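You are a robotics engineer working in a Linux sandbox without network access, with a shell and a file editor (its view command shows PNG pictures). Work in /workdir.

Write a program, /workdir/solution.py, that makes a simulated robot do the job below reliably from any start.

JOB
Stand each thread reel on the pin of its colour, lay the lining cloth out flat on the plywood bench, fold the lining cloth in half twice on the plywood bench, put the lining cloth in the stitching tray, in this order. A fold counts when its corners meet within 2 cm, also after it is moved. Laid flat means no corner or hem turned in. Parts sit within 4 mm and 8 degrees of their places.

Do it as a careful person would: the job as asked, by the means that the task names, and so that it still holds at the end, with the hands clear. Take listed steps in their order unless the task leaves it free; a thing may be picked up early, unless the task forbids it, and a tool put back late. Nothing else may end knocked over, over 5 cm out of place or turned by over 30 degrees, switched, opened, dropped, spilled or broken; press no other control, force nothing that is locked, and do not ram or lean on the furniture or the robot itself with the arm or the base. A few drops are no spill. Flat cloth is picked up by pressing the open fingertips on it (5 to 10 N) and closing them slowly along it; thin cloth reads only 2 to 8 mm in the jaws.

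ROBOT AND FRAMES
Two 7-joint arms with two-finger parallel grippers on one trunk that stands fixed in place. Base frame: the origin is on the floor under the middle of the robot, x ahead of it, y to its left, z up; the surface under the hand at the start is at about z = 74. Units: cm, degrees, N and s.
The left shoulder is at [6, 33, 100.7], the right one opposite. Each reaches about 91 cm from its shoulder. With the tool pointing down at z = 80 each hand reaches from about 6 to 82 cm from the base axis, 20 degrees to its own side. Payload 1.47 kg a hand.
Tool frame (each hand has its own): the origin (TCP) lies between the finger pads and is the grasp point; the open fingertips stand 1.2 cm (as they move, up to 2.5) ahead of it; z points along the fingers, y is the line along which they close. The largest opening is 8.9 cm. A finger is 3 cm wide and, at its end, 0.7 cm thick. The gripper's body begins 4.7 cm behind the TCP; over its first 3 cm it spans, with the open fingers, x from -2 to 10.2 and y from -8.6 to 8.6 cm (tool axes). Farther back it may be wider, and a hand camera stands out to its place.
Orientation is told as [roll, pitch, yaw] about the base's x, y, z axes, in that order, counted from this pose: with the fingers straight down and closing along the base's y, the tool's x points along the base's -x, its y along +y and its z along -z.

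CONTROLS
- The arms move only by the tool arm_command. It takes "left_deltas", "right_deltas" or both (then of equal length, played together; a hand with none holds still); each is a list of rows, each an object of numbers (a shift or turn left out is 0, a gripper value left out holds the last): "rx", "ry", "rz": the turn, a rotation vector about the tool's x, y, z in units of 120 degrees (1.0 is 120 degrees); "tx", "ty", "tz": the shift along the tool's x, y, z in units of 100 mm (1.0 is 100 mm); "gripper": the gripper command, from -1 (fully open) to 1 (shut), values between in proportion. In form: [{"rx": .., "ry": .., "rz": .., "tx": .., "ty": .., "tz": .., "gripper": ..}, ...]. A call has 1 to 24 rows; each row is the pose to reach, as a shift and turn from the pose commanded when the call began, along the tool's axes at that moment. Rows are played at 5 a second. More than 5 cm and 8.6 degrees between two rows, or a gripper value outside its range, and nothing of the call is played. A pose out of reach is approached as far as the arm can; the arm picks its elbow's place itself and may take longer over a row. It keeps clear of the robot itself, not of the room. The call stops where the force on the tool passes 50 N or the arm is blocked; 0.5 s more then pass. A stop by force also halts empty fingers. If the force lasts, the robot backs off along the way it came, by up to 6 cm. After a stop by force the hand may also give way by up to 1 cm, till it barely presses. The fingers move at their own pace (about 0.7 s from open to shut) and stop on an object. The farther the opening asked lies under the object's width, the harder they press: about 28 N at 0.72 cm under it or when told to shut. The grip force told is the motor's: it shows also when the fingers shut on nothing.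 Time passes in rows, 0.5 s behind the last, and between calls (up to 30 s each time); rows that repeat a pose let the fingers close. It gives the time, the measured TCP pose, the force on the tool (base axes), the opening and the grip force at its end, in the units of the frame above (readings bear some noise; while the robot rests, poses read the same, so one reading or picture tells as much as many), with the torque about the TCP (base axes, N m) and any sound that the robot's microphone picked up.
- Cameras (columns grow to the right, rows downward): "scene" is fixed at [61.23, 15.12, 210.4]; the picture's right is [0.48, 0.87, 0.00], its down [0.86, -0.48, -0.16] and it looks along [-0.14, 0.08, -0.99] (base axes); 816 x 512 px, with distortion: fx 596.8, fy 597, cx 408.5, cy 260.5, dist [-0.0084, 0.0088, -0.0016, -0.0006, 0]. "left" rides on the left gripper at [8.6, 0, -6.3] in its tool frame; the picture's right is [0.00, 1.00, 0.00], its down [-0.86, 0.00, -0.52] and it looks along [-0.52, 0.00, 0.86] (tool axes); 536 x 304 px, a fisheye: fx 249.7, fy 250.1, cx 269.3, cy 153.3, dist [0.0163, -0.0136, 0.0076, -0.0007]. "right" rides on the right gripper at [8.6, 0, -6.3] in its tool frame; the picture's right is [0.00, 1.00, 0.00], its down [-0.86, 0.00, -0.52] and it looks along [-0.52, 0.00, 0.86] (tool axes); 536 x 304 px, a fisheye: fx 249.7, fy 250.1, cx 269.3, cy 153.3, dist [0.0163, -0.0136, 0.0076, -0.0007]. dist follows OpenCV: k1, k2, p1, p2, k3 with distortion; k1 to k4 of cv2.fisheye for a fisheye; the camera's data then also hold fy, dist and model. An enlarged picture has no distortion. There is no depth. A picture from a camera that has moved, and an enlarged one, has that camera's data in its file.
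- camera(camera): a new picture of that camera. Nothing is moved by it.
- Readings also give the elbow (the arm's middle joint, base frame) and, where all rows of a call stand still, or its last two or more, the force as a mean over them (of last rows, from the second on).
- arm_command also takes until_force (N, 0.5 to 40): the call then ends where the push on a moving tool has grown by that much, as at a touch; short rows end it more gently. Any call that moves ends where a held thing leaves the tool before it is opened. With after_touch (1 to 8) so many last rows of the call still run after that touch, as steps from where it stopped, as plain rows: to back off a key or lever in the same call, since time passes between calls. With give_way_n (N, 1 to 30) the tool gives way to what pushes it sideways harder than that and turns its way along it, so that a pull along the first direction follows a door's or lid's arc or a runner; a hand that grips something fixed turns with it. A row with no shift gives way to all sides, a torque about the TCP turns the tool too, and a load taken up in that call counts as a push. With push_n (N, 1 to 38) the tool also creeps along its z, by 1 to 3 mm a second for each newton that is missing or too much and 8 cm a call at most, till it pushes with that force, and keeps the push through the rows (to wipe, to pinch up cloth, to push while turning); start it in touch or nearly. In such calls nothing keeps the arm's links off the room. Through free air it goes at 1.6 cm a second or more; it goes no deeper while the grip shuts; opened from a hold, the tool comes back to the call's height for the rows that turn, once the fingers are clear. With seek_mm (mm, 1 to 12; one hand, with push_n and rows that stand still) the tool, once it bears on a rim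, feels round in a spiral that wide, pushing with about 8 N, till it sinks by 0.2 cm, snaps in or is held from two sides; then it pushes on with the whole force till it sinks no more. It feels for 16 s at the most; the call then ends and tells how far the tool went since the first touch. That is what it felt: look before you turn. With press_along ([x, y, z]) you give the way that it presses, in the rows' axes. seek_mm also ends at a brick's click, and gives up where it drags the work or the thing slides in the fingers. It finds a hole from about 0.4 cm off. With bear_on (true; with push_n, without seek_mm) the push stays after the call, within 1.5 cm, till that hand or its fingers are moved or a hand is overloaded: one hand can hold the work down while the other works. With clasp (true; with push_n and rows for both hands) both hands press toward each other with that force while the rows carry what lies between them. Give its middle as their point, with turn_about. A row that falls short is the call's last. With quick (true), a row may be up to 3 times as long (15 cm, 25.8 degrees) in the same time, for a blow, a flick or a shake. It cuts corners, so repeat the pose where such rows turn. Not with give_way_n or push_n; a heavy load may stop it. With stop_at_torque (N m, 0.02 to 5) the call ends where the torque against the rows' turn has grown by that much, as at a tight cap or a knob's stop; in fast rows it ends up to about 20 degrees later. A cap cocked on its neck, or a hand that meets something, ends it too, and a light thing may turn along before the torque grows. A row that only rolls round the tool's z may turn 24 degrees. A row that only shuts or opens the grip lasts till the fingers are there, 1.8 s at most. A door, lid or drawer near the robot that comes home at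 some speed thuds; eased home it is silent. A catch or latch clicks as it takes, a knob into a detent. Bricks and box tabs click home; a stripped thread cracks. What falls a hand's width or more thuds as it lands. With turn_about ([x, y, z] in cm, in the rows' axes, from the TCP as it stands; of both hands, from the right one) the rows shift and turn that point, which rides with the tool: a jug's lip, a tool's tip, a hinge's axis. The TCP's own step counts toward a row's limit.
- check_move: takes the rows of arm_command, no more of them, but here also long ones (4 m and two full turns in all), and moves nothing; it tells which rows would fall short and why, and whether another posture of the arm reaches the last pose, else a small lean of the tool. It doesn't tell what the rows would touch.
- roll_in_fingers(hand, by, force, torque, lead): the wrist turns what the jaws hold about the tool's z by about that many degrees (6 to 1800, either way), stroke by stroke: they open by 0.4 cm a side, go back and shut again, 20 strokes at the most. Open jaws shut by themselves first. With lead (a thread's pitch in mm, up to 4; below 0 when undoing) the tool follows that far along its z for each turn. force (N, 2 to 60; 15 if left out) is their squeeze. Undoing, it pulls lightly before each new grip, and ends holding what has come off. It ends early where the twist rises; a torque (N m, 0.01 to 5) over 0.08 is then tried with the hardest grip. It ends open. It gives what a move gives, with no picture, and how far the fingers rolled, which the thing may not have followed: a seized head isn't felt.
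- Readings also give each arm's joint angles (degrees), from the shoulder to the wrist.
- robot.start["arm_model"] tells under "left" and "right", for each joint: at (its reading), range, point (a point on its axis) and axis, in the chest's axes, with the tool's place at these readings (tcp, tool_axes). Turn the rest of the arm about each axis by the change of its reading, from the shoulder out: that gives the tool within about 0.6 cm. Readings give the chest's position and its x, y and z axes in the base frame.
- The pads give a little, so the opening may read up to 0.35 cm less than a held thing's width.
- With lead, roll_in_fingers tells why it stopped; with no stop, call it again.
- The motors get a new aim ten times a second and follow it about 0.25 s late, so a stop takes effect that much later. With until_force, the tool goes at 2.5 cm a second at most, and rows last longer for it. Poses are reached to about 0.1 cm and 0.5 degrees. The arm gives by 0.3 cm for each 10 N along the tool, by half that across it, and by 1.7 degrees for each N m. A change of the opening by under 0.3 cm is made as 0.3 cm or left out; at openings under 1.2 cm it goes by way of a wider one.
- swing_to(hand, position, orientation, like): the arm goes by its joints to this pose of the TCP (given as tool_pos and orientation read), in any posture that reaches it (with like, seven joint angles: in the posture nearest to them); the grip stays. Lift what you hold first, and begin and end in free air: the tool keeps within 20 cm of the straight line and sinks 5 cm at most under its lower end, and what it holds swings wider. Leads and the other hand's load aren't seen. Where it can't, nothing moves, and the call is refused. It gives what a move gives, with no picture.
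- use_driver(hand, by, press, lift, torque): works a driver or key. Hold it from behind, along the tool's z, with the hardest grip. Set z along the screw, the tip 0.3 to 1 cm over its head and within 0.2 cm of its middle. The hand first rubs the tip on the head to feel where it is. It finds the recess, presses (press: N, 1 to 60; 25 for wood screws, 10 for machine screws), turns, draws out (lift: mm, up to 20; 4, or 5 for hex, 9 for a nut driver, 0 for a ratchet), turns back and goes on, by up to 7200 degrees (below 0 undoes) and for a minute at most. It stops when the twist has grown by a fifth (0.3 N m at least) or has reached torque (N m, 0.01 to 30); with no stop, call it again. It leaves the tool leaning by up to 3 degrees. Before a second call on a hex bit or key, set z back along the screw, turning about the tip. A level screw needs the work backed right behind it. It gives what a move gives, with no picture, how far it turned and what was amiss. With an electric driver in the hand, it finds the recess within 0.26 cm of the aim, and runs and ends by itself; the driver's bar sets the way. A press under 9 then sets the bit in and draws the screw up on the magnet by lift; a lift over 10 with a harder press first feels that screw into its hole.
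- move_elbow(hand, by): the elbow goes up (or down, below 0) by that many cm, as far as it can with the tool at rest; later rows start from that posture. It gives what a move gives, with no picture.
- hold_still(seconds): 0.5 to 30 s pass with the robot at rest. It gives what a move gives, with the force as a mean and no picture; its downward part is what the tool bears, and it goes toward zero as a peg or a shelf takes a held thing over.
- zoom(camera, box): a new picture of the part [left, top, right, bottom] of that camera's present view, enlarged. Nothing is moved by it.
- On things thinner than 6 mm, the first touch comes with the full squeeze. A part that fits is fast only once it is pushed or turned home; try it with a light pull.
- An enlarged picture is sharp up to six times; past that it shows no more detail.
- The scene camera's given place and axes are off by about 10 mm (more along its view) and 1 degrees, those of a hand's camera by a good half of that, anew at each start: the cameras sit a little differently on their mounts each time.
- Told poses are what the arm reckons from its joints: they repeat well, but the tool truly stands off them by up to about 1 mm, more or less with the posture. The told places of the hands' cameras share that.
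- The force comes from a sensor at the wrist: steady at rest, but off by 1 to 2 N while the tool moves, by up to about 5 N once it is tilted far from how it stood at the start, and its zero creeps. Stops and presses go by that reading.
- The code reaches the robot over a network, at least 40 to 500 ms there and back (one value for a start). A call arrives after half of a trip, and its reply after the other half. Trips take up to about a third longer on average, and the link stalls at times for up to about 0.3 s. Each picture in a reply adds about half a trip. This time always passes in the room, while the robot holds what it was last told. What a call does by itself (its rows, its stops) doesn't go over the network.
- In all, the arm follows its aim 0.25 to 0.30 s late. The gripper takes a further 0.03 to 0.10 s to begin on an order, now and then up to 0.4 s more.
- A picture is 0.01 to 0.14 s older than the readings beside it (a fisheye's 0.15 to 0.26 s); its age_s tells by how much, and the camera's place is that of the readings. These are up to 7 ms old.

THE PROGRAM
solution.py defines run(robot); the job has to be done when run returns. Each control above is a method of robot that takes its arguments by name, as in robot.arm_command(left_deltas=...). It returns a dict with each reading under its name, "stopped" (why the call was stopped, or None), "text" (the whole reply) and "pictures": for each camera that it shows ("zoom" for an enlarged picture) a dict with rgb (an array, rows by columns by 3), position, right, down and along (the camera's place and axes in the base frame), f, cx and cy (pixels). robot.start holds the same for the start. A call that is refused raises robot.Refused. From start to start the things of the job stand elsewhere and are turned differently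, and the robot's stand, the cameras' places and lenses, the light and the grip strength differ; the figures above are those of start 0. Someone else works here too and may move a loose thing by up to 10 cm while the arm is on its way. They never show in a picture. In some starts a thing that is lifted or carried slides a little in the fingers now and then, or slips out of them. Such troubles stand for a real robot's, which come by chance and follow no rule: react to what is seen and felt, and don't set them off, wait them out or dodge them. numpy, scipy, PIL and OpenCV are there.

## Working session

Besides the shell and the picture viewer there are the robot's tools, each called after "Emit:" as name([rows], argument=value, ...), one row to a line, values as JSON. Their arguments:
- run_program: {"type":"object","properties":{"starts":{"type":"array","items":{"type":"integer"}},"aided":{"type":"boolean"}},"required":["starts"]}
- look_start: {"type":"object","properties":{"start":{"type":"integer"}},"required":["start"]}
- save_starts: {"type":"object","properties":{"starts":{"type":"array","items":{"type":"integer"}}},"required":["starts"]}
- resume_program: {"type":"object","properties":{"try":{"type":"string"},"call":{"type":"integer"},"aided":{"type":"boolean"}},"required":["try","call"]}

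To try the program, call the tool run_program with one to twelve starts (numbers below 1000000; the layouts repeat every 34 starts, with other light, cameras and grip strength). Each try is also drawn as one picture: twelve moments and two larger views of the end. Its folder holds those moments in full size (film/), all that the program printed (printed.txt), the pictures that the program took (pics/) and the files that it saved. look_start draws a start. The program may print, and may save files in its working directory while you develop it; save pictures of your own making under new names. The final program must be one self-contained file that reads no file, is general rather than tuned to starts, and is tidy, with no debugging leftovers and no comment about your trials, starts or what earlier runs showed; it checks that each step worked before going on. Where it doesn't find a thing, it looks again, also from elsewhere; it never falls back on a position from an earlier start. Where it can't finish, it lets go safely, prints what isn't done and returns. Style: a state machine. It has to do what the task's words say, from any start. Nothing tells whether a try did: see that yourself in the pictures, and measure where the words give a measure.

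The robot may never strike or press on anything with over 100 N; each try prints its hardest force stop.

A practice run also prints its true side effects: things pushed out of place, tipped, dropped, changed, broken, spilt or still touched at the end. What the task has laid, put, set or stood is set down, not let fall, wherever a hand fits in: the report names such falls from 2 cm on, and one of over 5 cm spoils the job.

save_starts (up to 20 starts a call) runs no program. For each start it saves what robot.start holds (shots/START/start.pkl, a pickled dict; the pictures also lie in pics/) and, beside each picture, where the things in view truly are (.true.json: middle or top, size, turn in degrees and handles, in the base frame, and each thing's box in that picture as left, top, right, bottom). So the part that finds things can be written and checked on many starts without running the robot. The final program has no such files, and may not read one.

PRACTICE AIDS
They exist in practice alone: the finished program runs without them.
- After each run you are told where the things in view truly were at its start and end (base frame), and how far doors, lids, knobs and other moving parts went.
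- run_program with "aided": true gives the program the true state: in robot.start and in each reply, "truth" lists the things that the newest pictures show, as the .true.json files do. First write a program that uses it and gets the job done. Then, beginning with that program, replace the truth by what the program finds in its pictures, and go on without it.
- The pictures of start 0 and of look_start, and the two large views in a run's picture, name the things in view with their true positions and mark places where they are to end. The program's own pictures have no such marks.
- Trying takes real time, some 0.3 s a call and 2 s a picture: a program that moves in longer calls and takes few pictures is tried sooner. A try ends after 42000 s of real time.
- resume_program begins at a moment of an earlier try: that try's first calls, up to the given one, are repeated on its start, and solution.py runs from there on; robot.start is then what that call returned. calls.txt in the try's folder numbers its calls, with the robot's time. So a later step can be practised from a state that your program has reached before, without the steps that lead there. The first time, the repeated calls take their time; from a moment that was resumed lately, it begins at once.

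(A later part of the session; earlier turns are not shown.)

```bash
cd /workdir && cat src/a_head.py src/b_arm.py src/c_body.py
```

```text
import itertools
import math
from collections import Counter
from contextlib import suppress
from dataclasses import dataclass, replace
from functools import cached_property

import cv2
import numpy as np
from scipy import ndimage
from scipy.optimize import least_squares
from scipy.spatial.transform import Rotation

HANDS = ("left", "right")
SIDE = {"left": 1.0, "right": -1.0}
OTHER = {"left": "right", "right": "left"}
UP = np.array([0.0, 0.0, 1.0])
MAX_OPENING = 8.9

# Sizes of the things of the job, in cm.
BENCH_Z, BENCH_DEPTH, BENCH_WIDTH = 74.0, 79.0, 116.5
BOARD_HALF, BOARD_THICKNESS = (15.0, 4.0), 0.9
REEL_RADIUS, REEL_HEIGHT, BORE_RADIUS = 1.5, 5.6, 0.46
TRAY_HALF, TRAY_RIM_Z, TRAY_FLOOR_Z = (14.0, 19.0), 77.5, 74.5
TRAY_BAY, TRAY_BAY_HALF = (0.0, -3.5), (13.0, 14.5)
PIN_ROW, PIN_SPACING, PIN_TOP_Z = 14.7, 5.4, 79.5
DISC_RADIUS, DISC_Z = 2.2, 76.0
SEATED_TOP_Z = DISC_Z + REEL_HEIGHT
CLOTH_SIDES, CLOTH_THICKNESS = (37.1, 43.0), 0.2
COLOURS = ("pink", "black", "white", "blue", "yellow")


def unit(v):
    v = np.asarray(v, float)
    return v / np.maximum(np.linalg.norm(v, axis=-1, keepdims=True), 1e-9)


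def length(v):
    return np.linalg.norm(np.asarray(v, float), axis=-1)


def wrap(angle):
    return (angle + 180.0) % 360.0 - 180.0


def bearing(v):
    return math.degrees(math.atan2(v[1], v[0]))


def way(angle):
    return np.array([math.cos(math.radians(angle)), math.sin(math.radians(angle))])


def across(v):
    return np.array([-v[1], v[0]])


def at(xy, z):
    """Points of the plan, put at a height."""
    xy = np.asarray(xy, float)[..., :2]
    return np.concatenate([xy, np.broadcast_to(np.asarray(z, float)[..., None], xy.shape[:-1] + (1,))], -1)


def turning(vector):
    """The matrix of a rotation vector in degrees."""
    return cv2.Rodrigues(np.radians(np.asarray(vector, float)))[0]


def spokes(count):
    angles = np.arange(count) * 2 * np.pi / count
    return np.column_stack([np.cos(angles), np.sin(angles)])


# ---------------------------------------------------------------- arm model

# The stretched right arm, seen from its shoulder; the left one is its mirror image.
JOINT_POINTS = np.array([[0, 0, 0], [0, 0, 0], [0, 0, 29.3], [5.25, 0, 29.3],
                         [-2.5, 0, 63.55], [-2.5, 0, 63.55], [-10.1, 0, 73.25]])
TCP_POINT = np.array([-10.1, 0, 88.25])
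JOINT_LOW = np.array([-168, -62, -168, 22, -168, -88, -168])
JOINT_HIGH = np.array([168, 112, 168, 172, 168, 170, 168])
# Balls that cover the links: link, middle, radius.
ARM_BALLS = np.array([
    [1, 0, 6, 0, 7], [1, 0, 5, 9, 6], [1, 0, 0, 17, 6], [2, 2, 1, 24, 6], [2, 5.25, 2, 29.3, 6],
    [3, 5.25, -7, 29.3, 6], [3, 1, -7, 34, 5.5], [3, -2.5, -4, 38, 5.5], [3, -2.5, 0, 42, 5.5],
    [4, -2.5, 0, 48, 5], [4, -2.5, -3.5, 54, 4], [4, -2.5, -6, 59, 4], [4, -2.5, -5, 63.55, 5],
    [5, -2.5, 0, 63.55, 5], [5, -2.5, 5, 63.55, 5], [5, -10.1, 4, 63.55, 5], [5, -10.1, 0, 64.5, 5],
    [5, -10.1, 0, 70, 5]])
# Balls that cover the gripper and its camera, in the tool's frame.
HAND_BALLS = np.array([
    [0, 0, -13, 4.2], [0, 2.6, -9.5, 3], [0, -2.6, -9.5, 3], [0, 0, -6.7, 2.2],
    [5.5, 0, -12, 1.8], [8.8, 0, -10, 1.8], [9.0, 1.0, -7.0, 2.2], [9.0, -1.0, -7.0, 2.2], [-4, 0, -13, 3.2]])
# The same for a finger: x, out from its pad, back from its tip, radius.
FINGER_BALLS = np.array([
    [1.05, 0.35, 0.5, 0.55], [-1.05, 0.35, 0.5, 0.55], [0, 0.35, 0.5, 0.55],
    [0.9, 0.6, 1.9, 0.75], [-0.9, 0.6, 1.9, 0.75], [0.7, 0.9, 3.4, 1.0], [-0.7, 0.9, 3.4, 1.0],
    [0, 1.3, 4.9, 1.5], [0.9, 2.6, 6.2, 1.6], [-0.9, 2.6, 6.2, 1.6]])


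@dataclass(frozen=True)
class Pose:
    """A tool pose. heading: the bearing of the camera's side with the fingers down.
    lean: the way in which the fingers are then tipped, as long as the angle in degrees."""
    pos: np.ndarray
    heading: float
    lean: tuple = (0.0, 0.0)

    @cached_property
    def axes(self):
        c, s = way(self.heading)
        upright = np.array([[c, s, 0.0], [s, -c, 0.0], [0.0, 0.0, -1.0]])
        return turning([self.lean[1], -self.lean[0], 0.0]) @ upright

    @staticmethod
    def tilted(pos, heading, tilt=0.0):
        return Pose(np.asarray(pos, float), heading, tuple(tilt * way(heading)))

    @staticmethod
    def from_axes(pos, axes):
        lean = unit(axes[:2, 2]) * math.degrees(math.acos(np.clip(-axes[2, 2], -1, 1)))
        return Pose(np.asarray(pos, float), bearing(axes[:, 0] @ turning([lean[1], -lean[0], 0.0])), tuple(lean))

    def to(self, pos):
        return replace(self, pos=np.asarray(pos, float))

    def shifted(self, by):
        by = np.asarray(by, float)
        return self.to(self.pos + (by if len(by) == 3 else at(by, 0.0)))

    def raised(self, by):
        return self.shifted(by * UP)

    def at_height(self, z):
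        return self.to(at(self.pos, z))

    def touching(self, point, opening=0.0):
        """The same turn, with the fingertips over a point and their lowest corner at its height."""
        x, y, z = self.axes.T
        return self.to(point + (1.5 * abs(x[2]) + (opening / 2 + 0.7) * abs(y[2])) * UP - tip_ahead(opening) * z)

    def turned(self, angle, about):
        """Turned about an upright line through a point."""
        turn = turning(angle * UP)
        return Pose(about + turn @ (self.pos - about), self.heading + angle, tuple(turn[:2, :2] @ self.lean))

    def leaning(self, by):
        return replace(self, lean=tuple(np.add(self.lean, by)))

    @property
    def tips(self):
        return self.pos + tip_ahead(0.0) * self.axes[:, 2]

    def is_near(self, other):
        return length(self.pos - other.pos) < 1.0 and np.abs(self.axes - other.axes).max() < 0.2

    def blend(self, other, t):
        lean = np.array(self.lean) * (1 - t) + np.array(other.lean) * t
        return Pose(self.pos * (1 - t) + other.pos * t,
                    self.heading * (1 - t) + other.heading * t, tuple(lean))


def tip_ahead(opening):
    """How far the fingertips stand ahead of the TCP; they swing on links of 5.5 cm."""
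    return np.sqrt(5.5 ** 2 - (np.asarray(opening) / 2 - 0.9) ** 2) - 3.0


class Arm:
    """Kinematics of one arm, for many postures (rows of joint angles) at once."""

    def __init__(self, hand, chest):
        self.side = SIDE[hand]
        self.shoulder = np.asarray(chest) + [6.0, 33.0 * self.side, 0.0]

    def outward(self, pos):
        return bearing(np.asarray(pos)[:2] - self.shoulder[:2])

    def unwound(self, pose, roll=0.0):
        """The same pose, with its heading within half a turn of where a roll of the wrist points."""
        near = self.outward(pose.pos) + self.side * roll
        return replace(pose, heading=near + wrap(pose.heading - near))

    def links(self, joints):
        """Each link's turn and the place of its joint."""
        count = len(joints)
        turn = np.broadcast_to(np.eye(3), (count, 3, 3))
        place = np.broadcast_to(self.shoulder, (count, 3))
        turns, places = [], []
        for k in range(7):
            place = place + turn @ (JOINT_POINTS[k] - JOINT_POINTS[max(k - 1, 0)])
            angle = np.radians(joints[:, k]) * (1.0 if k % 2 else -self.side)
            a, b, fixed = (2, 0, 1) if k % 2 else (0, 1, 2)
            step = np.zeros((count, 3, 3))
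            step[:, fixed, fixed] = 1.0
            step[:, a, a] = step[:, b, b] = np.cos(angle)
            step[:, b, a] = np.sin(angle)
            step[:, a, b] = -step[:, b, a]
            turn = turn @ step
            turns.append(turn)
            places.append(place)
        return np.stack(turns, 1), np.stack(places, 1)

    @staticmethod
    def tool(turns, places):
        return places[:, 6] + turns[:, 6] @ (TCP_POINT - JOINT_POINTS[6]), turns[:, 6] * [-1.0, -1.0, 1.0]

    def step_toward(self, joints, pos, axes, swivel=None):
        """One least-motion step toward tool poses. With swivel (degrees, outward positive)
        the elbow is steered too. Returns the new joints and the miss before the step, in cm."""
        turns, places = self.links(joints)
        tcp, tool_axes = self.tool(turns, places)
        spin = np.where((np.arange(7) % 2 == 1)[:, None], turns[..., 1], -self.side * turns[..., 2])
        jacobian = np.concatenate([np.cross(spin, tcp[:, None] - places) / 50.0, spin], 2)
        twist = 0.5 * np.cross(tool_axes, axes, axis=1).sum(2)
        error = np.concatenate([(pos - tcp) / 50.0, twist], 1)
        miss = 50.0 * length(error)
        if swivel is not None:
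            tips = np.cross(spin, spin[:, 3:4])[..., 2:] * (np.arange(7) < 3)[:, None]
            wanted = -self.side * np.sin(np.radians(swivel))
            jacobian = np.concatenate([jacobian, 0.3 * tips], 2)
            error = np.column_stack([error, 0.3 * (wanted - spin[:, 3, 2])])
        damping = 1e-4 + 0.05 * np.square(error).sum(1)
        normal = jacobian.transpose(0, 2, 1) @ jacobian + damping[:, None, None] * np.eye(error.shape[1])
        return joints + np.degrees(jacobian @ np.linalg.solve(normal, error[..., None]))[..., 0], miss

    def wrist(self, pos, axes):
        """For tool poses: the way out from the shoulder, the tool's tilt that way, and how far out
        and up the wrist is."""
        back = pos - 24.7 * axes[..., 2] - self.shoulder
        out = unit(back[:, :2])
        tilt = np.arctan2((axes[:, :2, 2] * out).sum(1), -axes[:, 2, 2])
        return out, tilt, length(back[:, :2]) - 7.6 * np.cos(tilt), back[:, 2] - 7.6 * np.sin(tilt)

    def reaching(self, point, heading, lean=(0.0, 0.0)):
        """The pose with the shut fingertips at a point; it leans outward as far as the reach demands."""
        for more in range(0, 91, 6):
            pose = Pose(point, heading, lean).leaning(more * way(self.outward(point))).touching(point)
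            if np.hypot(*self.wrist(pose.pos[None], pose.axes[None])[2:])[0] < 62.0:
                break
        return pose

    def solve(self, poses, swivel=0.0):
        """Elbow-up postures for poses, and which of them are reached within the joints' ranges."""
        pos = np.array([p.pos for p in poses])
        axes = np.array([p.axes for p in poses])
        out, tilt, radius, height = self.wrist(pos, axes)
        span = np.clip(np.hypot(radius, height), 12.0, 63.5)
        upper, fore = 29.77, 35.12
        shoulder = np.degrees(np.arctan2(radius, height)
                              - np.arccos((upper ** 2 + span ** 2 - fore ** 2) / (2 * upper * span))) - 10.2
        elbow = 202.9 - np.degrees(np.arccos((upper ** 2 + fore ** 2 - span ** 2) / (2 * upper * fore)))
        facing = np.degrees(np.arctan2(out[:, 1], out[:, 0]))
        roll = wrap(np.array([p.heading for p in poses]) - facing)
        zero = np.zeros(len(poses))
        joints = np.column_stack([-self.side * facing, shoulder, zero, elbow, zero,
                                  180 - np.degrees(tilt) - shoulder - elbow, self.side * roll])
        for _ in range(14):
            joints, miss = self.step_toward(joints, pos, axes, swivel)
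        return joints, (miss < 0.1) & self.in_range(joints)

    def follow(self, joints, paths):
        """The postures by which the arm follows paths (equally long lists of poses) from first
        postures, and which of the paths it can keep to."""
        postures, kept = [joints], np.ones(len(joints), bool)
        for poses in zip(*paths):
            pos, axes = np.array([p.pos for p in poses]), np.array([p.axes for p in poses])
            for _ in range(5):
                joints, miss = self.step_toward(joints, pos, axes)
            postures.append(joints)
            kept &= (miss < 0.2) & self.in_range(joints)
        return np.stack(postures, 1), kept

    @staticmethod
    def in_range(joints):
        """Within the joints' ranges, and away from where shoulder or wrist lose a freedom."""
        sines, cosines = np.sin(np.radians(joints)) ** 2, np.cos(np.radians(joints)) ** 2
        return (((joints > JOINT_LOW) & (joints < JOINT_HIGH)).all(-1)
                & (sines[..., 1] + cosines[..., 2] > 0.25) & (sines[..., 5] + cosines[..., 4] > 0.15))

    def balls(self, joints, opening):
        """Middles and radii of the balls that cover arm, hand and fingers, in that order."""
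        turns, places = self.links(joints)
        link = ARM_BALLS[:, 0].astype(int)
        offsets = ARM_BALLS[:, 1:4] * [1.0, -self.side, 1.0] - JOINT_POINTS[link]
        middles = places[:, link] + (turns[:, link] @ offsets[..., None])[..., 0]
        hand, radii = hand_balls(*self.tool(turns, places), opening)
        return np.concatenate([middles, hand], 1), np.concatenate([ARM_BALLS[:, 4], radii])


def hand_balls(pos, axes, opening):
    x, out, back, radius = FINGER_BALLS.T
    fingers = [np.column_stack([x, s * (opening / 2 + out), tip_ahead(opening) - back, radius]) for s in (1, -1)]
    balls = np.vstack([HAND_BALLS, *fingers])
    return pos[:, None] + balls[:, :3] @ axes.transpose(0, 2, 1), balls[:, 3]


# ---------------------------------------------------------------- motion

SWIVELS = (0.0, -25.0, 25.0)


class Setback(Exception):
    """A step has not gone as planned; the state machine looks again and decides anew."""


class NoWay(Setback):
    """An arm can't get where it should; it has touched nothing."""


def block(centre, half=(0.0, 0.0), top=300.0, bottom=0.0, yaw=0.0, rounding=0.0):
    """An upright obstacle: a box in the plan, grown by rounding."""
    return [centre[0], centre[1], *half, *way(yaw), rounding, bottom, top]


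def gaps(points, blocks):
    """The distance of each point from the nearest block; below zero inside."""
    nearest = np.full(points.shape[:-1], np.inf)
    for x, y, half_x, half_y, c, s, rounding, bottom, top in blocks:
        dx, dy = points[..., 0] - x, points[..., 1] - y
        a, b = np.abs(c * dx + s * dy) - half_x, np.abs(c * dy - s * dx) - half_y
        side = np.hypot(np.maximum(a, 0), np.maximum(b, 0)) + np.minimum(np.maximum(a, b), 0) - rounding
        over = np.maximum(points[..., 2] - top, bottom - points[..., 2])
        gap = np.hypot(np.maximum(side, 0), np.maximum(over, 0)) + np.minimum(np.maximum(side, over), 0)
        nearest = np.minimum(nearest, gap)
    return nearest


def apart(balls, other_balls):
    """The room to spare between the balls of the two arms, for each pair of postures."""
    (middles, radii), (others, other_radii) = balls, other_balls
    squares = (np.square(middles).sum(2)[:, :, None] + np.square(others).sum(2)[:, None]
               - 2 * middles @ others.transpose(0, 2, 1))
    return (np.sqrt(np.maximum(squares, 0)) - radii[:, None] - other_radii).min((1, 2)) - 2.0


def between(keys, counts):
    """The poses along key poses, so many to each leg."""
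    return [a.blend(b, k / n) for a, b, n in zip(keys, keys[1:], counts) for k in range(1, n + 1)]


def steps_needed(a, b, shift, turn):
    turned = abs(b.heading - a.heading) + length(np.subtract(b.lean, a.lean))
    return max(1, math.ceil(max(length(b.pos - a.pos) / shift, turned / turn)))


def leg_counts(options):
    """How many poses each leg needs to be checked at, whichever of the options is taken."""
    return np.max([[steps_needed(a, b, 4.0, 12.0) for a, b in zip(keys, keys[1:])]
                   for _, keys, *_ in options], 0).astype(int)


@dataclass
class Route:
    """Key poses for a hand, the postures along them, and the least room to spare in cm."""
    hand: str
    keys: list
    postures: np.ndarray
    room: float
    cost: float
    note: object = None

    @property
    def price(self):
        return self.cost + 40 * max(0.0, 1.0 - self.room)


def total_price(routes):
    return sum(route.price for route in routes)


class Body:
    """The two arms: their readings, and moves that keep clear of the blocks around them."""

    MARGINS = np.repeat([2.0, 0.7, 0.1], [len(ARM_BALLS), len(HAND_BALLS), 2 * len(FINGER_BALLS)])

    def __init__(self, robot):
        self.robot = robot
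        self.readings = dict(robot.start)
        self.arm = {h: Arm(h, robot.start["chest position"]) for h in HANDS}

    def call(self, control, **arguments):
        reply = getattr(self.robot, control)(**arguments)
        self.readings.update(reply)
        return reply

    @staticmethod
    def check(reply):
        if reply["stopped"]:
            raise Setback(reply["stopped"])

    def opening(self, hand):
        return self.readings[hand + "_width"]

    def force(self, hand):
        return np.array(self.readings[hand + "_ft_force"])

    def joints(self, hand):
        return np.array(self.readings[hand + "_joint angles"], float)

    def pose(self, hand):
        """The measured pose; its heading is unwound as the wrist joint is."""
        turn = Rotation.from_euler("xyz", self.readings[hand + "_orientation"], degrees=True)
        pose = Pose.from_axes(self.readings[hand + "_tool_pos"], turn.as_matrix() * [-1.0, 1.0, -1.0])
        return self.arm[hand].unwound(pose, self.joints(hand)[6])

    # Planning.

    def room(self, hand, postures, opening, blocks, other=None):
        """For each posture, the room to spare among blocks and beside the other arm's postures."""
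        middles, radii = self.arm[hand].balls(postures.reshape(-1, 7), opening)
        spare = gaps(middles, blocks) - radii - self.MARGINS
        solid = len(ARM_BALLS) + len(HAND_BALLS)
        above = middles[:, :solid, 2] - BENCH_Z - (radii + self.MARGINS)[:solid]
        room = np.minimum(spare.min(1), above.min(1))
        if other is not None:
            room = np.minimum(room, apart((middles, radii), self.arm[OTHER[hand]].balls(other.reshape(-1, 7), opening)))
        return room.reshape(postures.shape[:-1])

    def routes(self, hand, options, opening, blocks, other=None, counts=None, onward=False):
        """The routes for those options that a hand can follow, from any posture or onward from its
        present one. An option is a cost, a list of key poses and perhaps a note."""
        arm = self.arm[hand]
        if onward:
            swivels, first = np.zeros(len(options)), np.tile(self.joints(hand), (len(options), 1))
        else:
            swivels = np.repeat(SWIVELS, len(options))
            first, reached = arm.solve([option[1][0] for option in options] * len(SWIVELS), swivels)
            options = list(itertools.compress(options * len(SWIVELS), reached))
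            swivels, first = swivels[reached], first[reached]
        if not options:
            return []
        counts = leg_counts(options) if counts is None else counts
        postures, kept = arm.follow(first, [between(option[1], counts) for option in options])
        if not kept.any():
            return []
        rooms = self.room(hand, postures[kept], opening, blocks, other).min(1)
        return [Route(hand, options[k][1], postures[k], room, options[k][0] + abs(swivels[k]) / 10, *options[k][2:])
                for k, room in zip(np.flatnonzero(kept), rooms)]

    def clear_route(self, hand, options, opening, blocks, **how):
        """The cheapest route with room to spare, or None."""
        options = sorted(options, key=lambda option: option[0])
        for first in range(0, len(options), 40):
            routes = [r for r in self.routes(hand, options[first:first + 40], opening, blocks, **how) if r.room > 0]
            if routes:
                return min(routes, key=lambda route: route.price)
        return None

    def best_route(self, hand, options, opening, blocks):
        """The same beside the other arm as it stands; there has to be one."""
        route = self.clear_route(hand, options, opening, blocks, other=self.joints(OTHER[hand]))
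        if route is None:
            raise NoWay(f"no clear route for the {hand} hand")
        return route

    def routes_together(self, options, opening, blocks, **how):
        """The cheapest routes that hands can follow in step, given options for each; none if there are none."""
        counts = leg_counts(itertools.chain(*options.values()))
        choices = []
        for hand in sorted(options, reverse=True):
            choices.append([route for route in self.routes(hand, options[hand], opening, blocks, counts=counts, **how)
                            if route.room > 0])
            if not choices[-1]:
                return []
        balls = {id(route): self.arm[route.hand].balls(route.postures, opening) for route in itertools.chain(*choices)}
        for routes in sorted(itertools.product(*choices), key=total_price)[:400]:
            first = routes[0]
            if all(apart(balls[id(first)], balls[id(route)]).min() > 0 for route in routes[1:]):
                return list(routes)
        return []

    def swing_room(self, hand, starts, ends, blocks):
        """The room to spare along swings between postures."""
        shares = np.linspace(0.0, 1.0, 17)[:, None]
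        postures = starts[:, None] * (1 - shares) + ends[:, None] * shares
        return self.room(hand, postures, self.opening(hand), blocks, self.joints(OTHER[hand]))

    # Moving.

    def swing(self, hand, posture, splits=3):
        """Goes to a posture by the joints, in parts if the tool would stray far from a straight line."""
        arm = self.arm[hand]
        postures = np.linspace(self.joints(hand), posture, 9)
        pos, axes = arm.tool(*arm.links(postures))
        strays = length(pos - np.linspace(pos[0], pos[-1], 9)).max() > 19 or pos[:, 2].min() < pos[::8, 2].min() - 4
        if not (strays and splits):
            orientation = Rotation.from_matrix(axes[-1] * [-1.0, 1.0, -1.0]).as_euler("xyz", degrees=True)
            try:
                return self.check(self.call("swing_to", hand=hand, position=pos[-1].tolist(),
                                            orientation=orientation.tolist(), like=posture.tolist()))
            except self.robot.Refused as refusal:
                if not splits:
                    raise NoWay(str(refusal)) from refusal
        self.swing(hand, postures[4], splits - 1)
        return self.swing(hand, posture, splits - 1)

    def travel(self, route, blocks):
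        """Swings a hand to the beginning of a route, by way of another posture if need be."""
        hand, arm = route.hand, self.arm[route.hand]
        start, end = self.joints(hand)[None], route.postures[:1]
        direct = self.swing_room(hand, start, end, blocks)[0]
        needed = min(direct[0] - 0.5, direct[-1] - 0.5, 0.0)
        if direct.min() < needed:
            here, there = self.pose(hand), route.keys[0]
            poses = [here.blend(there, t).shifted([ahead, aside, up]) for aside in (0.0, -12.0)
                     for ahead in (0.0, 10.0, -12.0) for up in (4.0, 10.0, -5.0, 18.0) for t in (0.5, 0.0, 1.0)]
            stops, reached = arm.solve(poses * len(SWIVELS), np.repeat(SWIVELS, len(poses)))
            followed, kept = arm.follow(start.repeat(len(poses), 0), [between([here, pose], [8]) for pose in poses])
            stops, reached = np.vstack([stops, followed[:, -1]]), np.concatenate([reached, kept])
            room = np.minimum(self.swing_room(hand, start, stops, blocks), self.swing_room(hand, stops, end, blocks))
            room = np.where(reached, np.minimum(room.min(1), needed), -np.inf)
            if max(room.max(), direct.min()) < needed - 1.0:
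                raise NoWay(f"no clear way for the {hand} arm")
            if room.max() > direct.min():
                self.swing(hand, stops[room.argmax()])
        self.swing(hand, end[0])

    def withdraw(self, hand, height, blocks):
        """Takes a hand up to a height, by the way that leaves most room."""
        here = self.pose(hand)
        ends = [here.at_height(max(height, here.pos[2])).shifted(by) for by in [(0.0, 0.0), *5.0 * spokes(8)]]
        starts = np.tile(self.joints(hand), (len(ends), 1))
        postures, kept = self.arm[hand].follow(starts, [between([here, end], [6]) for end in ends])
        room = self.room(hand, postures, self.opening(hand), blocks, self.joints(OTHER[hand]))
        self.attempt({hand: ends[np.argmax(np.minimum(room, 0.0).mean(1) + kept)]}, speed=12.0)

    def play(self, tracks, aims=None, **options):
        """Plays lists of (pose, opening), a list for each hand, and returns the last reply. Hands
        that press on something go on from the aims that they were last given."""
        count = len(next(iter(tracks.values())))
        aims = aims or {h: self.pose(h) for h in tracks}
        for first in range(0, count, 24):
            rows = {h + "_deltas": self.rows(t[first - 1][0] if first else aims[h], t[first:first + 24])
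                    for h, t in tracks.items()}
            reply = self.call("arm_command", **rows, **options)
            if reply["stopped"]:
                break
        return reply

    @staticmethod
    def rows(now, track):
        back = now.axes.T
        rows = []
        for pose, opening in track:
            shift = back @ (pose.pos - now.pos) / 10.0
            turn = Rotation.from_matrix(back @ pose.axes).as_rotvec(degrees=True) / 120.0
            row = dict(zip(("tx", "ty", "tz", "rx", "ry", "rz"), map(float, (*shift, *turn))))
            if opening is not None:
                row["gripper"] = float(np.clip(1.0 - 2.0 * opening / MAX_OPENING, -1.0, 1.0))
            rows.append(row)
        return rows

    def attempt(self, *legs, speed=22.0, **options):
        """Goes through legs and returns the last reply. A leg maps hands to poses and may hold
        "speed" (cm/s), "open" (hands to openings) and "wait" (seconds at its end)."""
        hands = [h for h in HANDS if any(h in leg or h in leg.get("open", {}) for leg in legs)]
        last = {h: self.pose(h) for h in hands}
        tracks = {h: [] for h in hands}
        for leg in legs:
            goal = {h: leg.get(h, last[h]) for h in hands}
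            count = max(steps_needed(last[h], goal[h], leg.get("speed", speed) / 5.0, 7.5) for h in hands)
            for h in hands:
                poses = between([last[h], goal[h]], [count]) + [goal[h]] * round(5 * leg.get("wait", 0))
                tracks[h] += [(pose, leg.get("open", {}).get(h)) for pose in poses]
            last = goal
        return self.play(tracks, **options)

    def move(self, *legs, **options):
        """The same for a move that must not be stopped."""
        self.check(self.attempt(*legs, **options))
```

```bash
cd /workdir && cat src/e_outline.py src/f_world.py src/z_main.py
```

```text
# ---------------------------------------------------------------- seeing the cloth

def cloth_share(seen):
    """From 0 beside the red cloth to 1 on it; a half on its edge."""
    return np.nan_to_num(np.clip(seen[..., 1] / 0.84, 0, 1) * (seen[..., 2] < 0.17 + 0.25 * seen[..., 1]))


def largest_patch(mask):
    labels, count = ndimage.label(ndimage.binary_opening(mask, iterations=2))
    if not count:
        return labels > 0
    patch = labels == 1 + np.bincount(labels.ravel())[1:].argmax()
    return ndimage.binary_fill_holes(ndimage.binary_dilation(patch, iterations=3, mask=mask))


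def fit_line(points):
    """A point of the line through points, its way from first to last, and how far they stray from it."""
    middle = points.mean(0)
    _, spread, axes = np.linalg.svd(points - middle, full_matrices=False)
    return middle, axes[0] * np.sign(axes[0] @ (points[-1] - points[0]) + 1e-9), spread[1] / math.sqrt(len(points))


def crossing(a, a_way, b, b_way):
    return a + a_way * ((b - a) @ across(b_way)) / (a_way @ across(b_way) + 1e-9)


@dataclass
class Tip:
    """A point of the cloth's outline that juts out. ways: along the outline, ahead and back.
    corner: where these would meet. quality: from 0 to 1, how much it looks like a free corner of the cloth."""
    index: int
    point: np.ndarray
    ways: tuple
    corner: np.ndarray
    quality: float


class Outline:
    """The cloth as a view shows it in the plan. rim: points around it, anticlockwise, STEP apart."""

    STEP = 0.25

    def __init__(self, view, low, high, z=BENCH_Z + CLOTH_THICKNESS):
        self.grid = Grid(low, high, 0.125)
        seen = cv2.GaussianBlur(np.nan_to_num(view.tones_at(self.grid.points(z))), (0, 0), 0.8)
        self.mask = largest_patch(cloth_share(seen) > 0.5)
        self.area = self.mask.sum() * self.grid.cell ** 2
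        if self.area < 60.0:
            raise Setback("the lining cloth is not to be seen")
        contours, _ = cv2.findContours(self.mask.astype(np.uint8), cv2.RETR_EXTERNAL, cv2.CHAIN_APPROX_NONE)
        rim = ndimage.gaussian_filter1d(self.grid.place(max(contours, key=len)[:, 0, ::-1]), 1.0, axis=0, mode="wrap")
        run = np.concatenate([[0.0], np.cumsum(length(np.diff(rim, axis=0)))])
        self.rim = np.column_stack([np.interp(np.arange(0.0, run[-1], self.STEP), run, line) for line in rim.T])
        self.depth = ndimage.distance_transform_edt(self.mask) * self.grid.cell
        lightness = seen[..., 0]
        self.creases = np.abs(cv2.GaussianBlur(lightness, (0, 0), 1.0) - cv2.GaussianBlur(lightness, (0, 0), 3.0))

    def stretch(self, index, start, end):
        """The rim's points between two distances along it from a point."""
        steps = np.linspace(start, end, round(abs(end - start) / self.STEP) + 1) / self.STEP
        return self.rim[(index + np.round(steps).astype(int)) % len(self.rim)]

    @cached_property
    def tips(self):
        ahead, back = unit(np.roll(self.rim, -8, 0) - self.rim), unit(self.rim - np.roll(self.rim, 8, 0))
        turn = np.degrees(np.arctan2((across(back.T).T * ahead).sum(1), (back * ahead).sum(1)))
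        return [self.tip(k) for k in np.flatnonzero((turn > 30) & (turn == ndimage.maximum_filter1d(turn, 21, mode="wrap")))]

    def tip(self, index):
        (a, ahead, a_stray), (b, back, b_stray) = (fit_line(self.stretch(index, 0.75 * s, 5.0 * s)) for s in (1, -1))
        point = self.rim[index]
        angle = (bearing(back) - bearing(ahead)) % 360
        corner = crossing(a, ahead, b, back)
        blunt = length(corner - point)
        inside = point + Grid((0.0, 0.0), (6.0, 6.0), 0.25).points(0.0)[..., :2] @ np.array([ahead, back])
        inside = inside[self.grid.read(self.depth, inside) > 0.9]
        creased = np.mean(self.grid.read(self.creases, inside) > 0.02) if len(inside) else 1.0
        quality = (np.interp(angle, (15, 50, 78, 100, 125, 160), (0.5, 0.8, 1.0, 1.0, 0.3, 0.1))
                   * np.interp(blunt, (0.4, 1.2), (1.0, 0.5))
                   * np.interp(a_stray + b_stray, (0.08, 0.3), (1.0, 0.6))
                   * np.interp(creased, (0.02, 0.3), (1.0, 0.6)))
        return Tip(index, point, (ahead, back), corner if blunt < 1.5 else point, float(quality))

    def worth(self, a, b):
        """How likely it is that the cloth falls open when it hangs from two tips: most of all if
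        a whole edge runs from the one to the other."""
        apart = length(a.point - b.point)
        run = self.STEP * min((a.index - b.index) % len(self.rim), (b.index - a.index) % len(self.rim))
        whole = max(np.interp(run - side, (-9.0, -1.0, 1.0, 5.0), (0.0, 1.0, 1.0, 0.0)) * weight
                    for side, weight in zip(CLOTH_SIDES, (1.0, 0.85)))
        straight = np.interp(apart / run, (0.82, 0.95, 0.99), (0.0, 0.8, 1.0))
        return (a.quality + b.quality + min(a.quality, b.quality)) * (0.4 + whole * straight) * min(apart / 32.0, 1.0)

    @cached_property
    def corners(self):
        """Those of the four-sided figure that fits the rim, anticlockwise."""
        corners = cv2.boxPoints(cv2.minAreaRect(self.rim.astype(np.float32))).astype(float)
        for tolerance in (3.0, 1.0):
            sides = []
            for a, b in zip(corners, np.roll(corners, -1, 0)):
                along, off = Frame(a, bearing(b - a)).local(self.rim).T
                near = (np.abs(off) < tolerance) & (along > tolerance) & (along < length(b - a) - tolerance)
                sides.append(fit_line(self.rim[near])[:2] if near.sum() > 20 else (a, unit(b - a)))
            corners = np.array([crossing(*sides[k - 1], *sides[k]) for k in range(4)])
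        return corners

    def whole_corners(self):
        """Where the corners of a nearly flat cloth would be if none of it were turned in, each
        with the ways of its edges. What is missing is put on the more creased side."""
        box = cv2.boxPoints(cv2.minAreaRect(self.rim.astype(np.float32))).astype(float)
        frame = Frame(box.mean(0), bearing(box[1] - box[0]))
        half = np.abs(frame.local(box[0]))
        cells = np.argwhere((self.creases > 0.02) & (self.depth > 0.9))
        creases = frame.local(self.grid.place(cells))
        ends = np.array([[(creases[:, k] * sign > half[k] - 7.0).sum() + 20.0 for k in (0, 1)] for sign in (-1, 1)]) ** 2
        sizes = min((np.array(CLOTH_SIDES)[::k] for k in (1, -1)),
                    key=lambda sizes: 10 * np.maximum(2 * half - sizes - 1.5, 0).sum() + np.abs(sizes - 2 * half) @ (1 - ends.sum(0) / ends.sum()))
        missing = np.maximum(sizes - 2 * half, 0.0) * ends / ends.sum(0)
        (a, b), (c, d) = -half - missing[0], half + missing[1]
        whole = frame.place([(a, b), (c, b), (c, d), (a, d)])
        if np.abs(np.sort(self.sides) - np.repeat(CLOTH_SIDES, 2)).max() < 0.8:
            whole = self.corners
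        return [(whole[k], unit(whole[k - 3] - whole[k]), unit(whole[k - 1] - whole[k]), length(whole[k - 3] - whole[k]))
                for k in range(4)]

    def shortfall(self, point):
        """The way from a point to the cloth; none if it is on it."""
        inside = cv2.pointPolygonTest(self.rim.astype(np.float32), tuple(map(float, point)), False) > 0
        return (self.rim[length(self.rim - point).argmin()] - point) * (not inside)

    @property
    def sides(self):
        return length(np.roll(self.corners, -1, 0) - self.corners)

    @property
    def unevenness(self):
        """How far the rim and its four-sided figure are apart at the most."""
        figure = self.corners.astype(np.float32)
        return max(max(abs(cv2.pointPolygonTest(figure, tuple(point), True)) for point in self.rim[::2]),
                   length(self.rim[:, None] - self.corners).min(0).max())


# ---------------------------------------------------------------- the workplace

HAND_CAMERA, HAND_CAMERA_AIM = np.array([8.6, 0.0, -6.3]), unit([-0.42, 0.0, 0.91])
TRAVEL_Z = 91.0


class Workplace:
    """What is known of the bench and the things on it, and the ways to look at them."""

    def __init__(self, body):
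        self.body = body
        pictures = body.robot.start["pictures"]
        self.cameras = {name: Camera(name, pictures[name]) for name in ("scene", *HANDS)}
        self.first_views = [self.view(name, pictures[name]) for name in self.cameras]
        self.corner = find_bench(self.first_views)
        self.doubt = 2.0
        self.tray = self.board = None
        self.standing, self.seated, self.heap = {}, set(), []
        self.parkings = {}

    @property
    def bounds(self):
        return self.corner, self.corner + [BENCH_DEPTH, BENCH_WIDTH]

    def pin(self, colour):
        return self.tray.place(PINS[COLOURS.index(colour)])

    def seat(self, colour):
        """Where the top of a reel is on its pin."""
        return at(self.pin(colour), SEATED_TOP_Z)

    def reel_tops(self, but=None):
        tops = {**self.standing, **{colour: self.seat(colour) for colour in self.seated}}
        return [top for colour, top in tops.items() if colour != but]

    def ground(self, xy):
        """The height of what a reel stands on at a place."""
        if (np.abs(self.tray.local(xy)) < TRAY_HALF).all():
            return DISC_Z if self.tray.local(xy)[1] > PIN_ROW - 3.4 else TRAY_FLOOR_Z
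        on_board = self.board and (np.abs(self.board.local(xy)) < BOARD_HALF).all()
        return BENCH_Z + BOARD_THICKNESS if on_board else BENCH_Z

    def furniture(self):
        """The walls along the bench's left and far edges, the shelf on struts over its far right
        corner, the robot's own stand and all that is behind it."""
        (_, right), (far, left) = self.bounds
        return [block((50.0, left + 50.3), (200.0, 50.0), rounding=self.doubt),
                block((far + 50.0, 0.0), (50.0, 200.0), rounding=self.doubt),
                block((far, right), (28.5, 35.0), 130.0, 113.5, rounding=self.doubt),
                *[block((far, right + aside), (out, 1.0), 130.0, low, rounding=self.doubt)
                  for aside in (3.2, 31.7) for out, low in ((8.0, 103.0), (15.0, 107.0), (22.0, 110.5))],
                block((4.0, 0.0), (11.5, 48.0), BENCH_Z + 1.0),
                block((-5.0, 0.0), rounding=3.0),
                block((-67.0, 0.0), (50.0, 200.0))]

    def blocks(self, but=None):
        """All that the hands must keep off, but for one reel."""
        blocks = self.furniture() + self.heap
        blocks += [block(top, top=top[2], rounding=REEL_RADIUS) for top in self.reel_tops(but)]
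        blocks += [block(pin, top=PIN_TOP_Z, rounding=0.3) for pin in self.tray.place(PINS)] + self.board_blocks()
        x, y = np.subtract(TRAY_HALF, 0.5)
        for middle, half in (((x, 0), (0, y)), ((-x, 0), (0, y)), ((0, -y), (x, 0)), ((0, y), (x, 0))):
            blocks.append(block(self.tray.place(middle), half, TRAY_RIM_Z, yaw=self.tray.yaw, rounding=0.5))
        return blocks + [block(self.pin("white"), (x, 3.4), DISC_Z, yaw=self.tray.yaw)]

    def board_blocks(self):
        board = self.board
        return [block(board.centre, BOARD_HALF, BENCH_Z + BOARD_THICKNESS, yaw=board.yaw)] if board else []

    def in_tray(self, points):
        return (np.abs(self.tray.local(points) - TRAY_BAY) < np.add(TRAY_BAY_HALF, 0.5)).all()

    def overall(self, height=86.0):
        """The furniture, and a layer over the whole bench that covers whatever may be on it."""
        return self.furniture() + [block(np.mean(self.bounds, 0), (BENCH_DEPTH / 2, BENCH_WIDTH / 2), height)]

    def go(self, route):
        self.body.travel(route, self.overall())

    def view(self, name, picture):
        body = self.body
        arms = [body.arm[h].balls(body.joints(h)[None], body.opening(h)) for h in HANDS]
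        return View(self.cameras[name], picture, [ball for middles, radii in arms for ball in zip(middles[0], radii)])

    def look(self, name):
        return self.view(name, self.body.call("camera", camera=name)["pictures"][name])

    def look_closer(self, points):
        """An enlarged picture of the scene that covers some points."""
        whole = self.first_views[0]
        pixels = whole.pixels(points, anywhere=True).reshape(-1, 2)
        low = np.clip(pixels.min(0), 0, whole.size - 60)
        box = [int(v) for v in (*low, *np.clip(pixels.max(0), low + 60, whole.size))]
        return self.view("scene", self.body.call("zoom", camera="scene", box=box)["pictures"]["zoom"])

    def nearer_hand(self, point):
        return min(HANDS, key=lambda hand: length(point[:2] - self.body.arm[hand].shoulder[:2]))

    def look_at(self, hand, target, turn=0.0, tilt=25.0, distance=28.0):
        """Points a hand's camera at a target, as nearly from the asked side as the arm can."""
        outward = self.body.arm[hand].outward(target)
        options = []
        for t, lean, far in itertools.product(range(-100, 101, 20), (0, 12, 25, 40, 55), (0, 5, 12)):
            pose = Pose.tilted(target, outward + t, lean)
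            pose = pose.shifted(-pose.axes @ (HAND_CAMERA + (distance + far) * HAND_CAMERA_AIM))
            behind = max(0.0, self.corner[0] - pose.pos[0])
            options.append((abs(t - turn) + abs(lean - tilt) + 4 * far + 10 * behind, [pose]))
        self.go(self.body.best_route(hand, options, MAX_OPENING, self.overall()))
        return self.look(hand)

    def parking(self, hand):
        """A place on a hand's own side, out of the other's way and the scene camera's view."""
        if (hand, self.doubt) not in self.parkings:
            arm, options = self.body.arm[hand], []
            for facing, reach, z in itertools.product(range(-20, 61, 10), (25, 30, 36), (95, 101)):
                pos = at(arm.shoulder[:2] + reach * way(SIDE[hand] * facing), z)
                options.append((2 * abs(reach - 30) - z / 3 - facing, [Pose.tilted(pos, SIDE[hand] * (facing - 15))]))
            lane = Grid(self.corner + [2.0, 20.0], self.corner + [50.0, 97.0], 1.5).points(BENCH_Z)

            def price(route):
                middles, radii = arm.balls(route.postures, PINCH_OPENING)
                view = View(self.cameras["scene"], self.first_views[0].picture, zip(middles[0], radii))
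                return route.price + 3 * view.hidden(lane).sum()

            routes = self.body.routes(hand, options, MAX_OPENING, self.overall())
            self.parkings[hand, self.doubt] = min(routes, key=lambda route: (route.room < 0, price(route)))
        return self.parkings[hand, self.doubt]

    def park(self, hand):
        route = self.parking(hand)
        if length(self.body.pose(hand).pos - route.keys[0].pos) > 1.0:
            self.go(route)

    def loose_tops(self, view, reach=200.0):
        """The reel tops over the bench in a view but for those at the pins, which a pin on a pale disc may feign."""
        low, high = np.clip(view.position[:2] + [[-reach], [reach]], *self.bounds)
        pins = self.tray.place(PINS)
        return [(top, colour) for top, colour in find_reel_tops(view, low - 1.0, high + 1.0)
                if length(pins - view.slid(top, DISC_Z)[:2]).min() > DISC_RADIUS
                and length(pins - view.slid(top, SEATED_TOP_Z)[:2]).min() > REEL_RADIUS]

    def calibrate(self, views):
        """Adjusts the cameras and the places of tray and reels till all their lines of sight meet."""
        tops = [(view, top, colour) for view in views for top, colour in self.loose_tops(view)]
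        named = [(top, colour) for view, top, colour in tops if colour and length(top - view.position) < 70.0]
        reels = {colour: np.median([top for top, c in named if c == colour], 0) for _, colour in named}
        sightings = []
        for view in views:
            tray = find_tray(view, self.tray.centre - 30.0, self.tray.centre + 30.0)
            seen = {COLOURS.index(colour): disc for colour, disc in (find_discs(view, tray) if tray else {}).items()}
            for k, guess in enumerate(reels.values(), len(PINS)):
                near = min((top for v, top, _ in tops if v is view), key=lambda t: length(t - guess), default=guess + 9)
                if length(near - guess) < (4.5 if view.camera.name == "scene" else 3.0):
                    seen[k] = near
            if seen:
                sightings.append((view, list(seen), view.pixels(list(seen.values()), anywhere=True)))
        doubts = np.concatenate([camera.doubt for camera in self.cameras.values()])

        def misses(unknowns, heights, height_doubt, tolerance):
            errors, tray, places = np.split(unknowns, [len(doubts), len(doubts) + 3])
            for camera, error in zip(self.cameras.values(), errors.reshape(3, -1)):
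                camera.error = error
            self.tray, self.standing = Frame(tray[:2], tray[2]), dict(zip(reels, places.reshape(-1, 3)))
            marks = np.vstack([at(self.tray.place(PINS), DISC_Z), places.reshape(-1, 3)])
            off = np.vstack([view.pixels(marks[seen], anywhere=True) - pixels for view, seen, pixels in sightings]) / 0.5
            off /= np.sqrt(1 + length(off) / tolerance + (length(off) / (3 * tolerance)) ** 2)[:, None]
            return np.concatenate([errors / doubts, (places[2::3] - heights) / height_doubt, off.ravel()])

        unknowns = np.concatenate([0 * doubts, self.tray.centre, [self.tray.yaw], *reels.values()])
        for height_doubt, tolerance in ((0.5, 20.0), (0.03, 3.0)):
            heights = np.array([self.ground(self.standing.get(c, reels[c])) + REEL_HEIGHT for c in reels])
            unknowns = least_squares(misses, unknowns, args=(heights, height_doubt, tolerance), max_nfev=10).x
            misses(unknowns, heights, height_doubt, tolerance)
            self.board = find_board([v for v in views if v.camera.name != "right"], *self.bounds, self.tray)
        self.corner, self.doubt = find_bench(self.first_views + views[-1:]), 0.0

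    def fit_tray(self, middles):
        """Moves the tray so that its pins are under the middles of their colours."""
        if middles:
            own = np.array([PINS[COLOURS.index(colour)] for colour in middles])
            seen = np.array(list(middles.values()))[:, :2]
            yaw = bearing((own[:, 0] - own[:, 0].mean()) @ seen) if len(middles) > 2 else self.tray.yaw
            self.tray = Frame(seen.mean(0) - Frame(np.zeros(2), yaw).place(own.mean(0)), yaw)

    def note_tray(self, view):
        """Brings the tray's place up to date. Returns the free discs and the seated tops that show."""
        def marks(tray):
            tops = find_seated(view, tray)
            discs = {c: middle for c, middle in find_discs(view, tray).items() if c not in self.seated | set(tops)}
            return len(discs) + len(tops), tray, discs, tops

        found = marks(self.tray)
        if found[0] < 3:
            middle = self.pin("white")
            rough = find_tray(view, middle - 28.0, middle + 28.0, self.seated, self.tray.yaw + np.arange(-60, 61, 2))
            found = max(found, marks(rough or self.tray), key=lambda option: option[0])
        _, self.tray, discs, tops = found
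        self.fit_tray({**discs, **tops})
        return discs, tops

    def note_reels(self, view):
        """Brings the places of the standing reels in a hand's view up to date. Returns their colours."""
        seen = set()
        for top, colour in self.loose_tops(view, 26.0):
            z = self.ground(top) + REEL_HEIGHT
            if gaps(at(top, BENCH_Z), self.heap) > 2.0 or top[2] < z + 0.7:
                top = view.slid(top, z)
            lost = set(COLOURS) - self.seated - set(self.standing)
            known = [c for c, old in self.standing.items() if length((top - old)[:2]) < 2.4]
            if known and colour not in lost:
                colour = known[0]
            elif len(lost) == 1 and not colour:
                colour, = lost
            if colour and colour not in self.seated | seen:
                self.standing = {c: old for c, old in self.standing.items() if c not in known} | {colour: top}
                seen.add(colour)
        return seen

    def note_heap(self, view):
        """Covers the cloth with blocks that grow higher toward its middle."""
        grid = Grid(*self.bounds, 0.5)
        inside = ndimage.distance_transform_edt(largest_patch(cloth_share(view.tones_at(grid.points(76.0))) > 0.5))
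        cells = np.argwhere(inside[::7, ::7] > 1) * 7
        self.heap = [block(grid.place(cell), top=min(83.0, 77.5 + 0.6 * inside[tuple(cell)]), rounding=2.0)
                     for cell in cells]

    def cloth_outline(self):
        for hand in HANDS:
            self.park(hand)
        grid = Grid(self.bounds[0] - 4.0, self.bounds[1], 0.5)
        points = grid.points(BENCH_Z)
        scene = self.look("scene")
        self.note_tray(scene)
        points = points[largest_patch(cloth_share(scene.tones_at(points)) > 0.5)]
        if not len(points):
            raise Setback("the lining cloth is not to be seen")
        view = self.look_closer(points[::5, None] + at(4.0 * spokes(8), 0.0))
        return Outline(view, points.min(0) - 4.0, points.max(0) + 4.0, self.ground(points.mean(0)) + CLOTH_THICKNESS)


# ---------------------------------------------------------------- the state machine

MOST_STATES, MOST_SETBACKS, MOST_SECONDS = 400, 40, 3000.0


class Job(ReelStates, ClothStates):
    """Each state does one step, checks it and returns the next state. A setback leads to the
    fallback state of the present part of the job."""

    def __init__(self, robot):
        self.body = Body(robot)
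        self.place = Workplace(self.body)
        self.fallback = self.survey
        self.tries = Counter()
        self.colour = self.hand = self.tilt = self.spot = self.lying = None
        self.last_seen = at(self.place.corner + [25.0, 95.0], BENCH_Z)
        self.gripping, self.barred = False, []
        self.cloth = self.folds = self.lane = self.single = None
        self.holding, self.closed, self.smoothed = {}, [], 0
        self.away = self.pleated = False

    def run(self):
        state = self.survey
        for _ in range(MOST_STATES):
            if not state or self.tries["setbacks"] > MOST_SETBACKS or self.body.readings["time_s"] > MOST_SECONDS:
                break
            try:
                state = self.enter(state)
            except (Setback, self.body.robot.Refused):
                self.tries["setbacks"] += 1
                state = self.fallback

    def enter(self, state):
        return state()


def run(robot):
    Job(robot).run()
```

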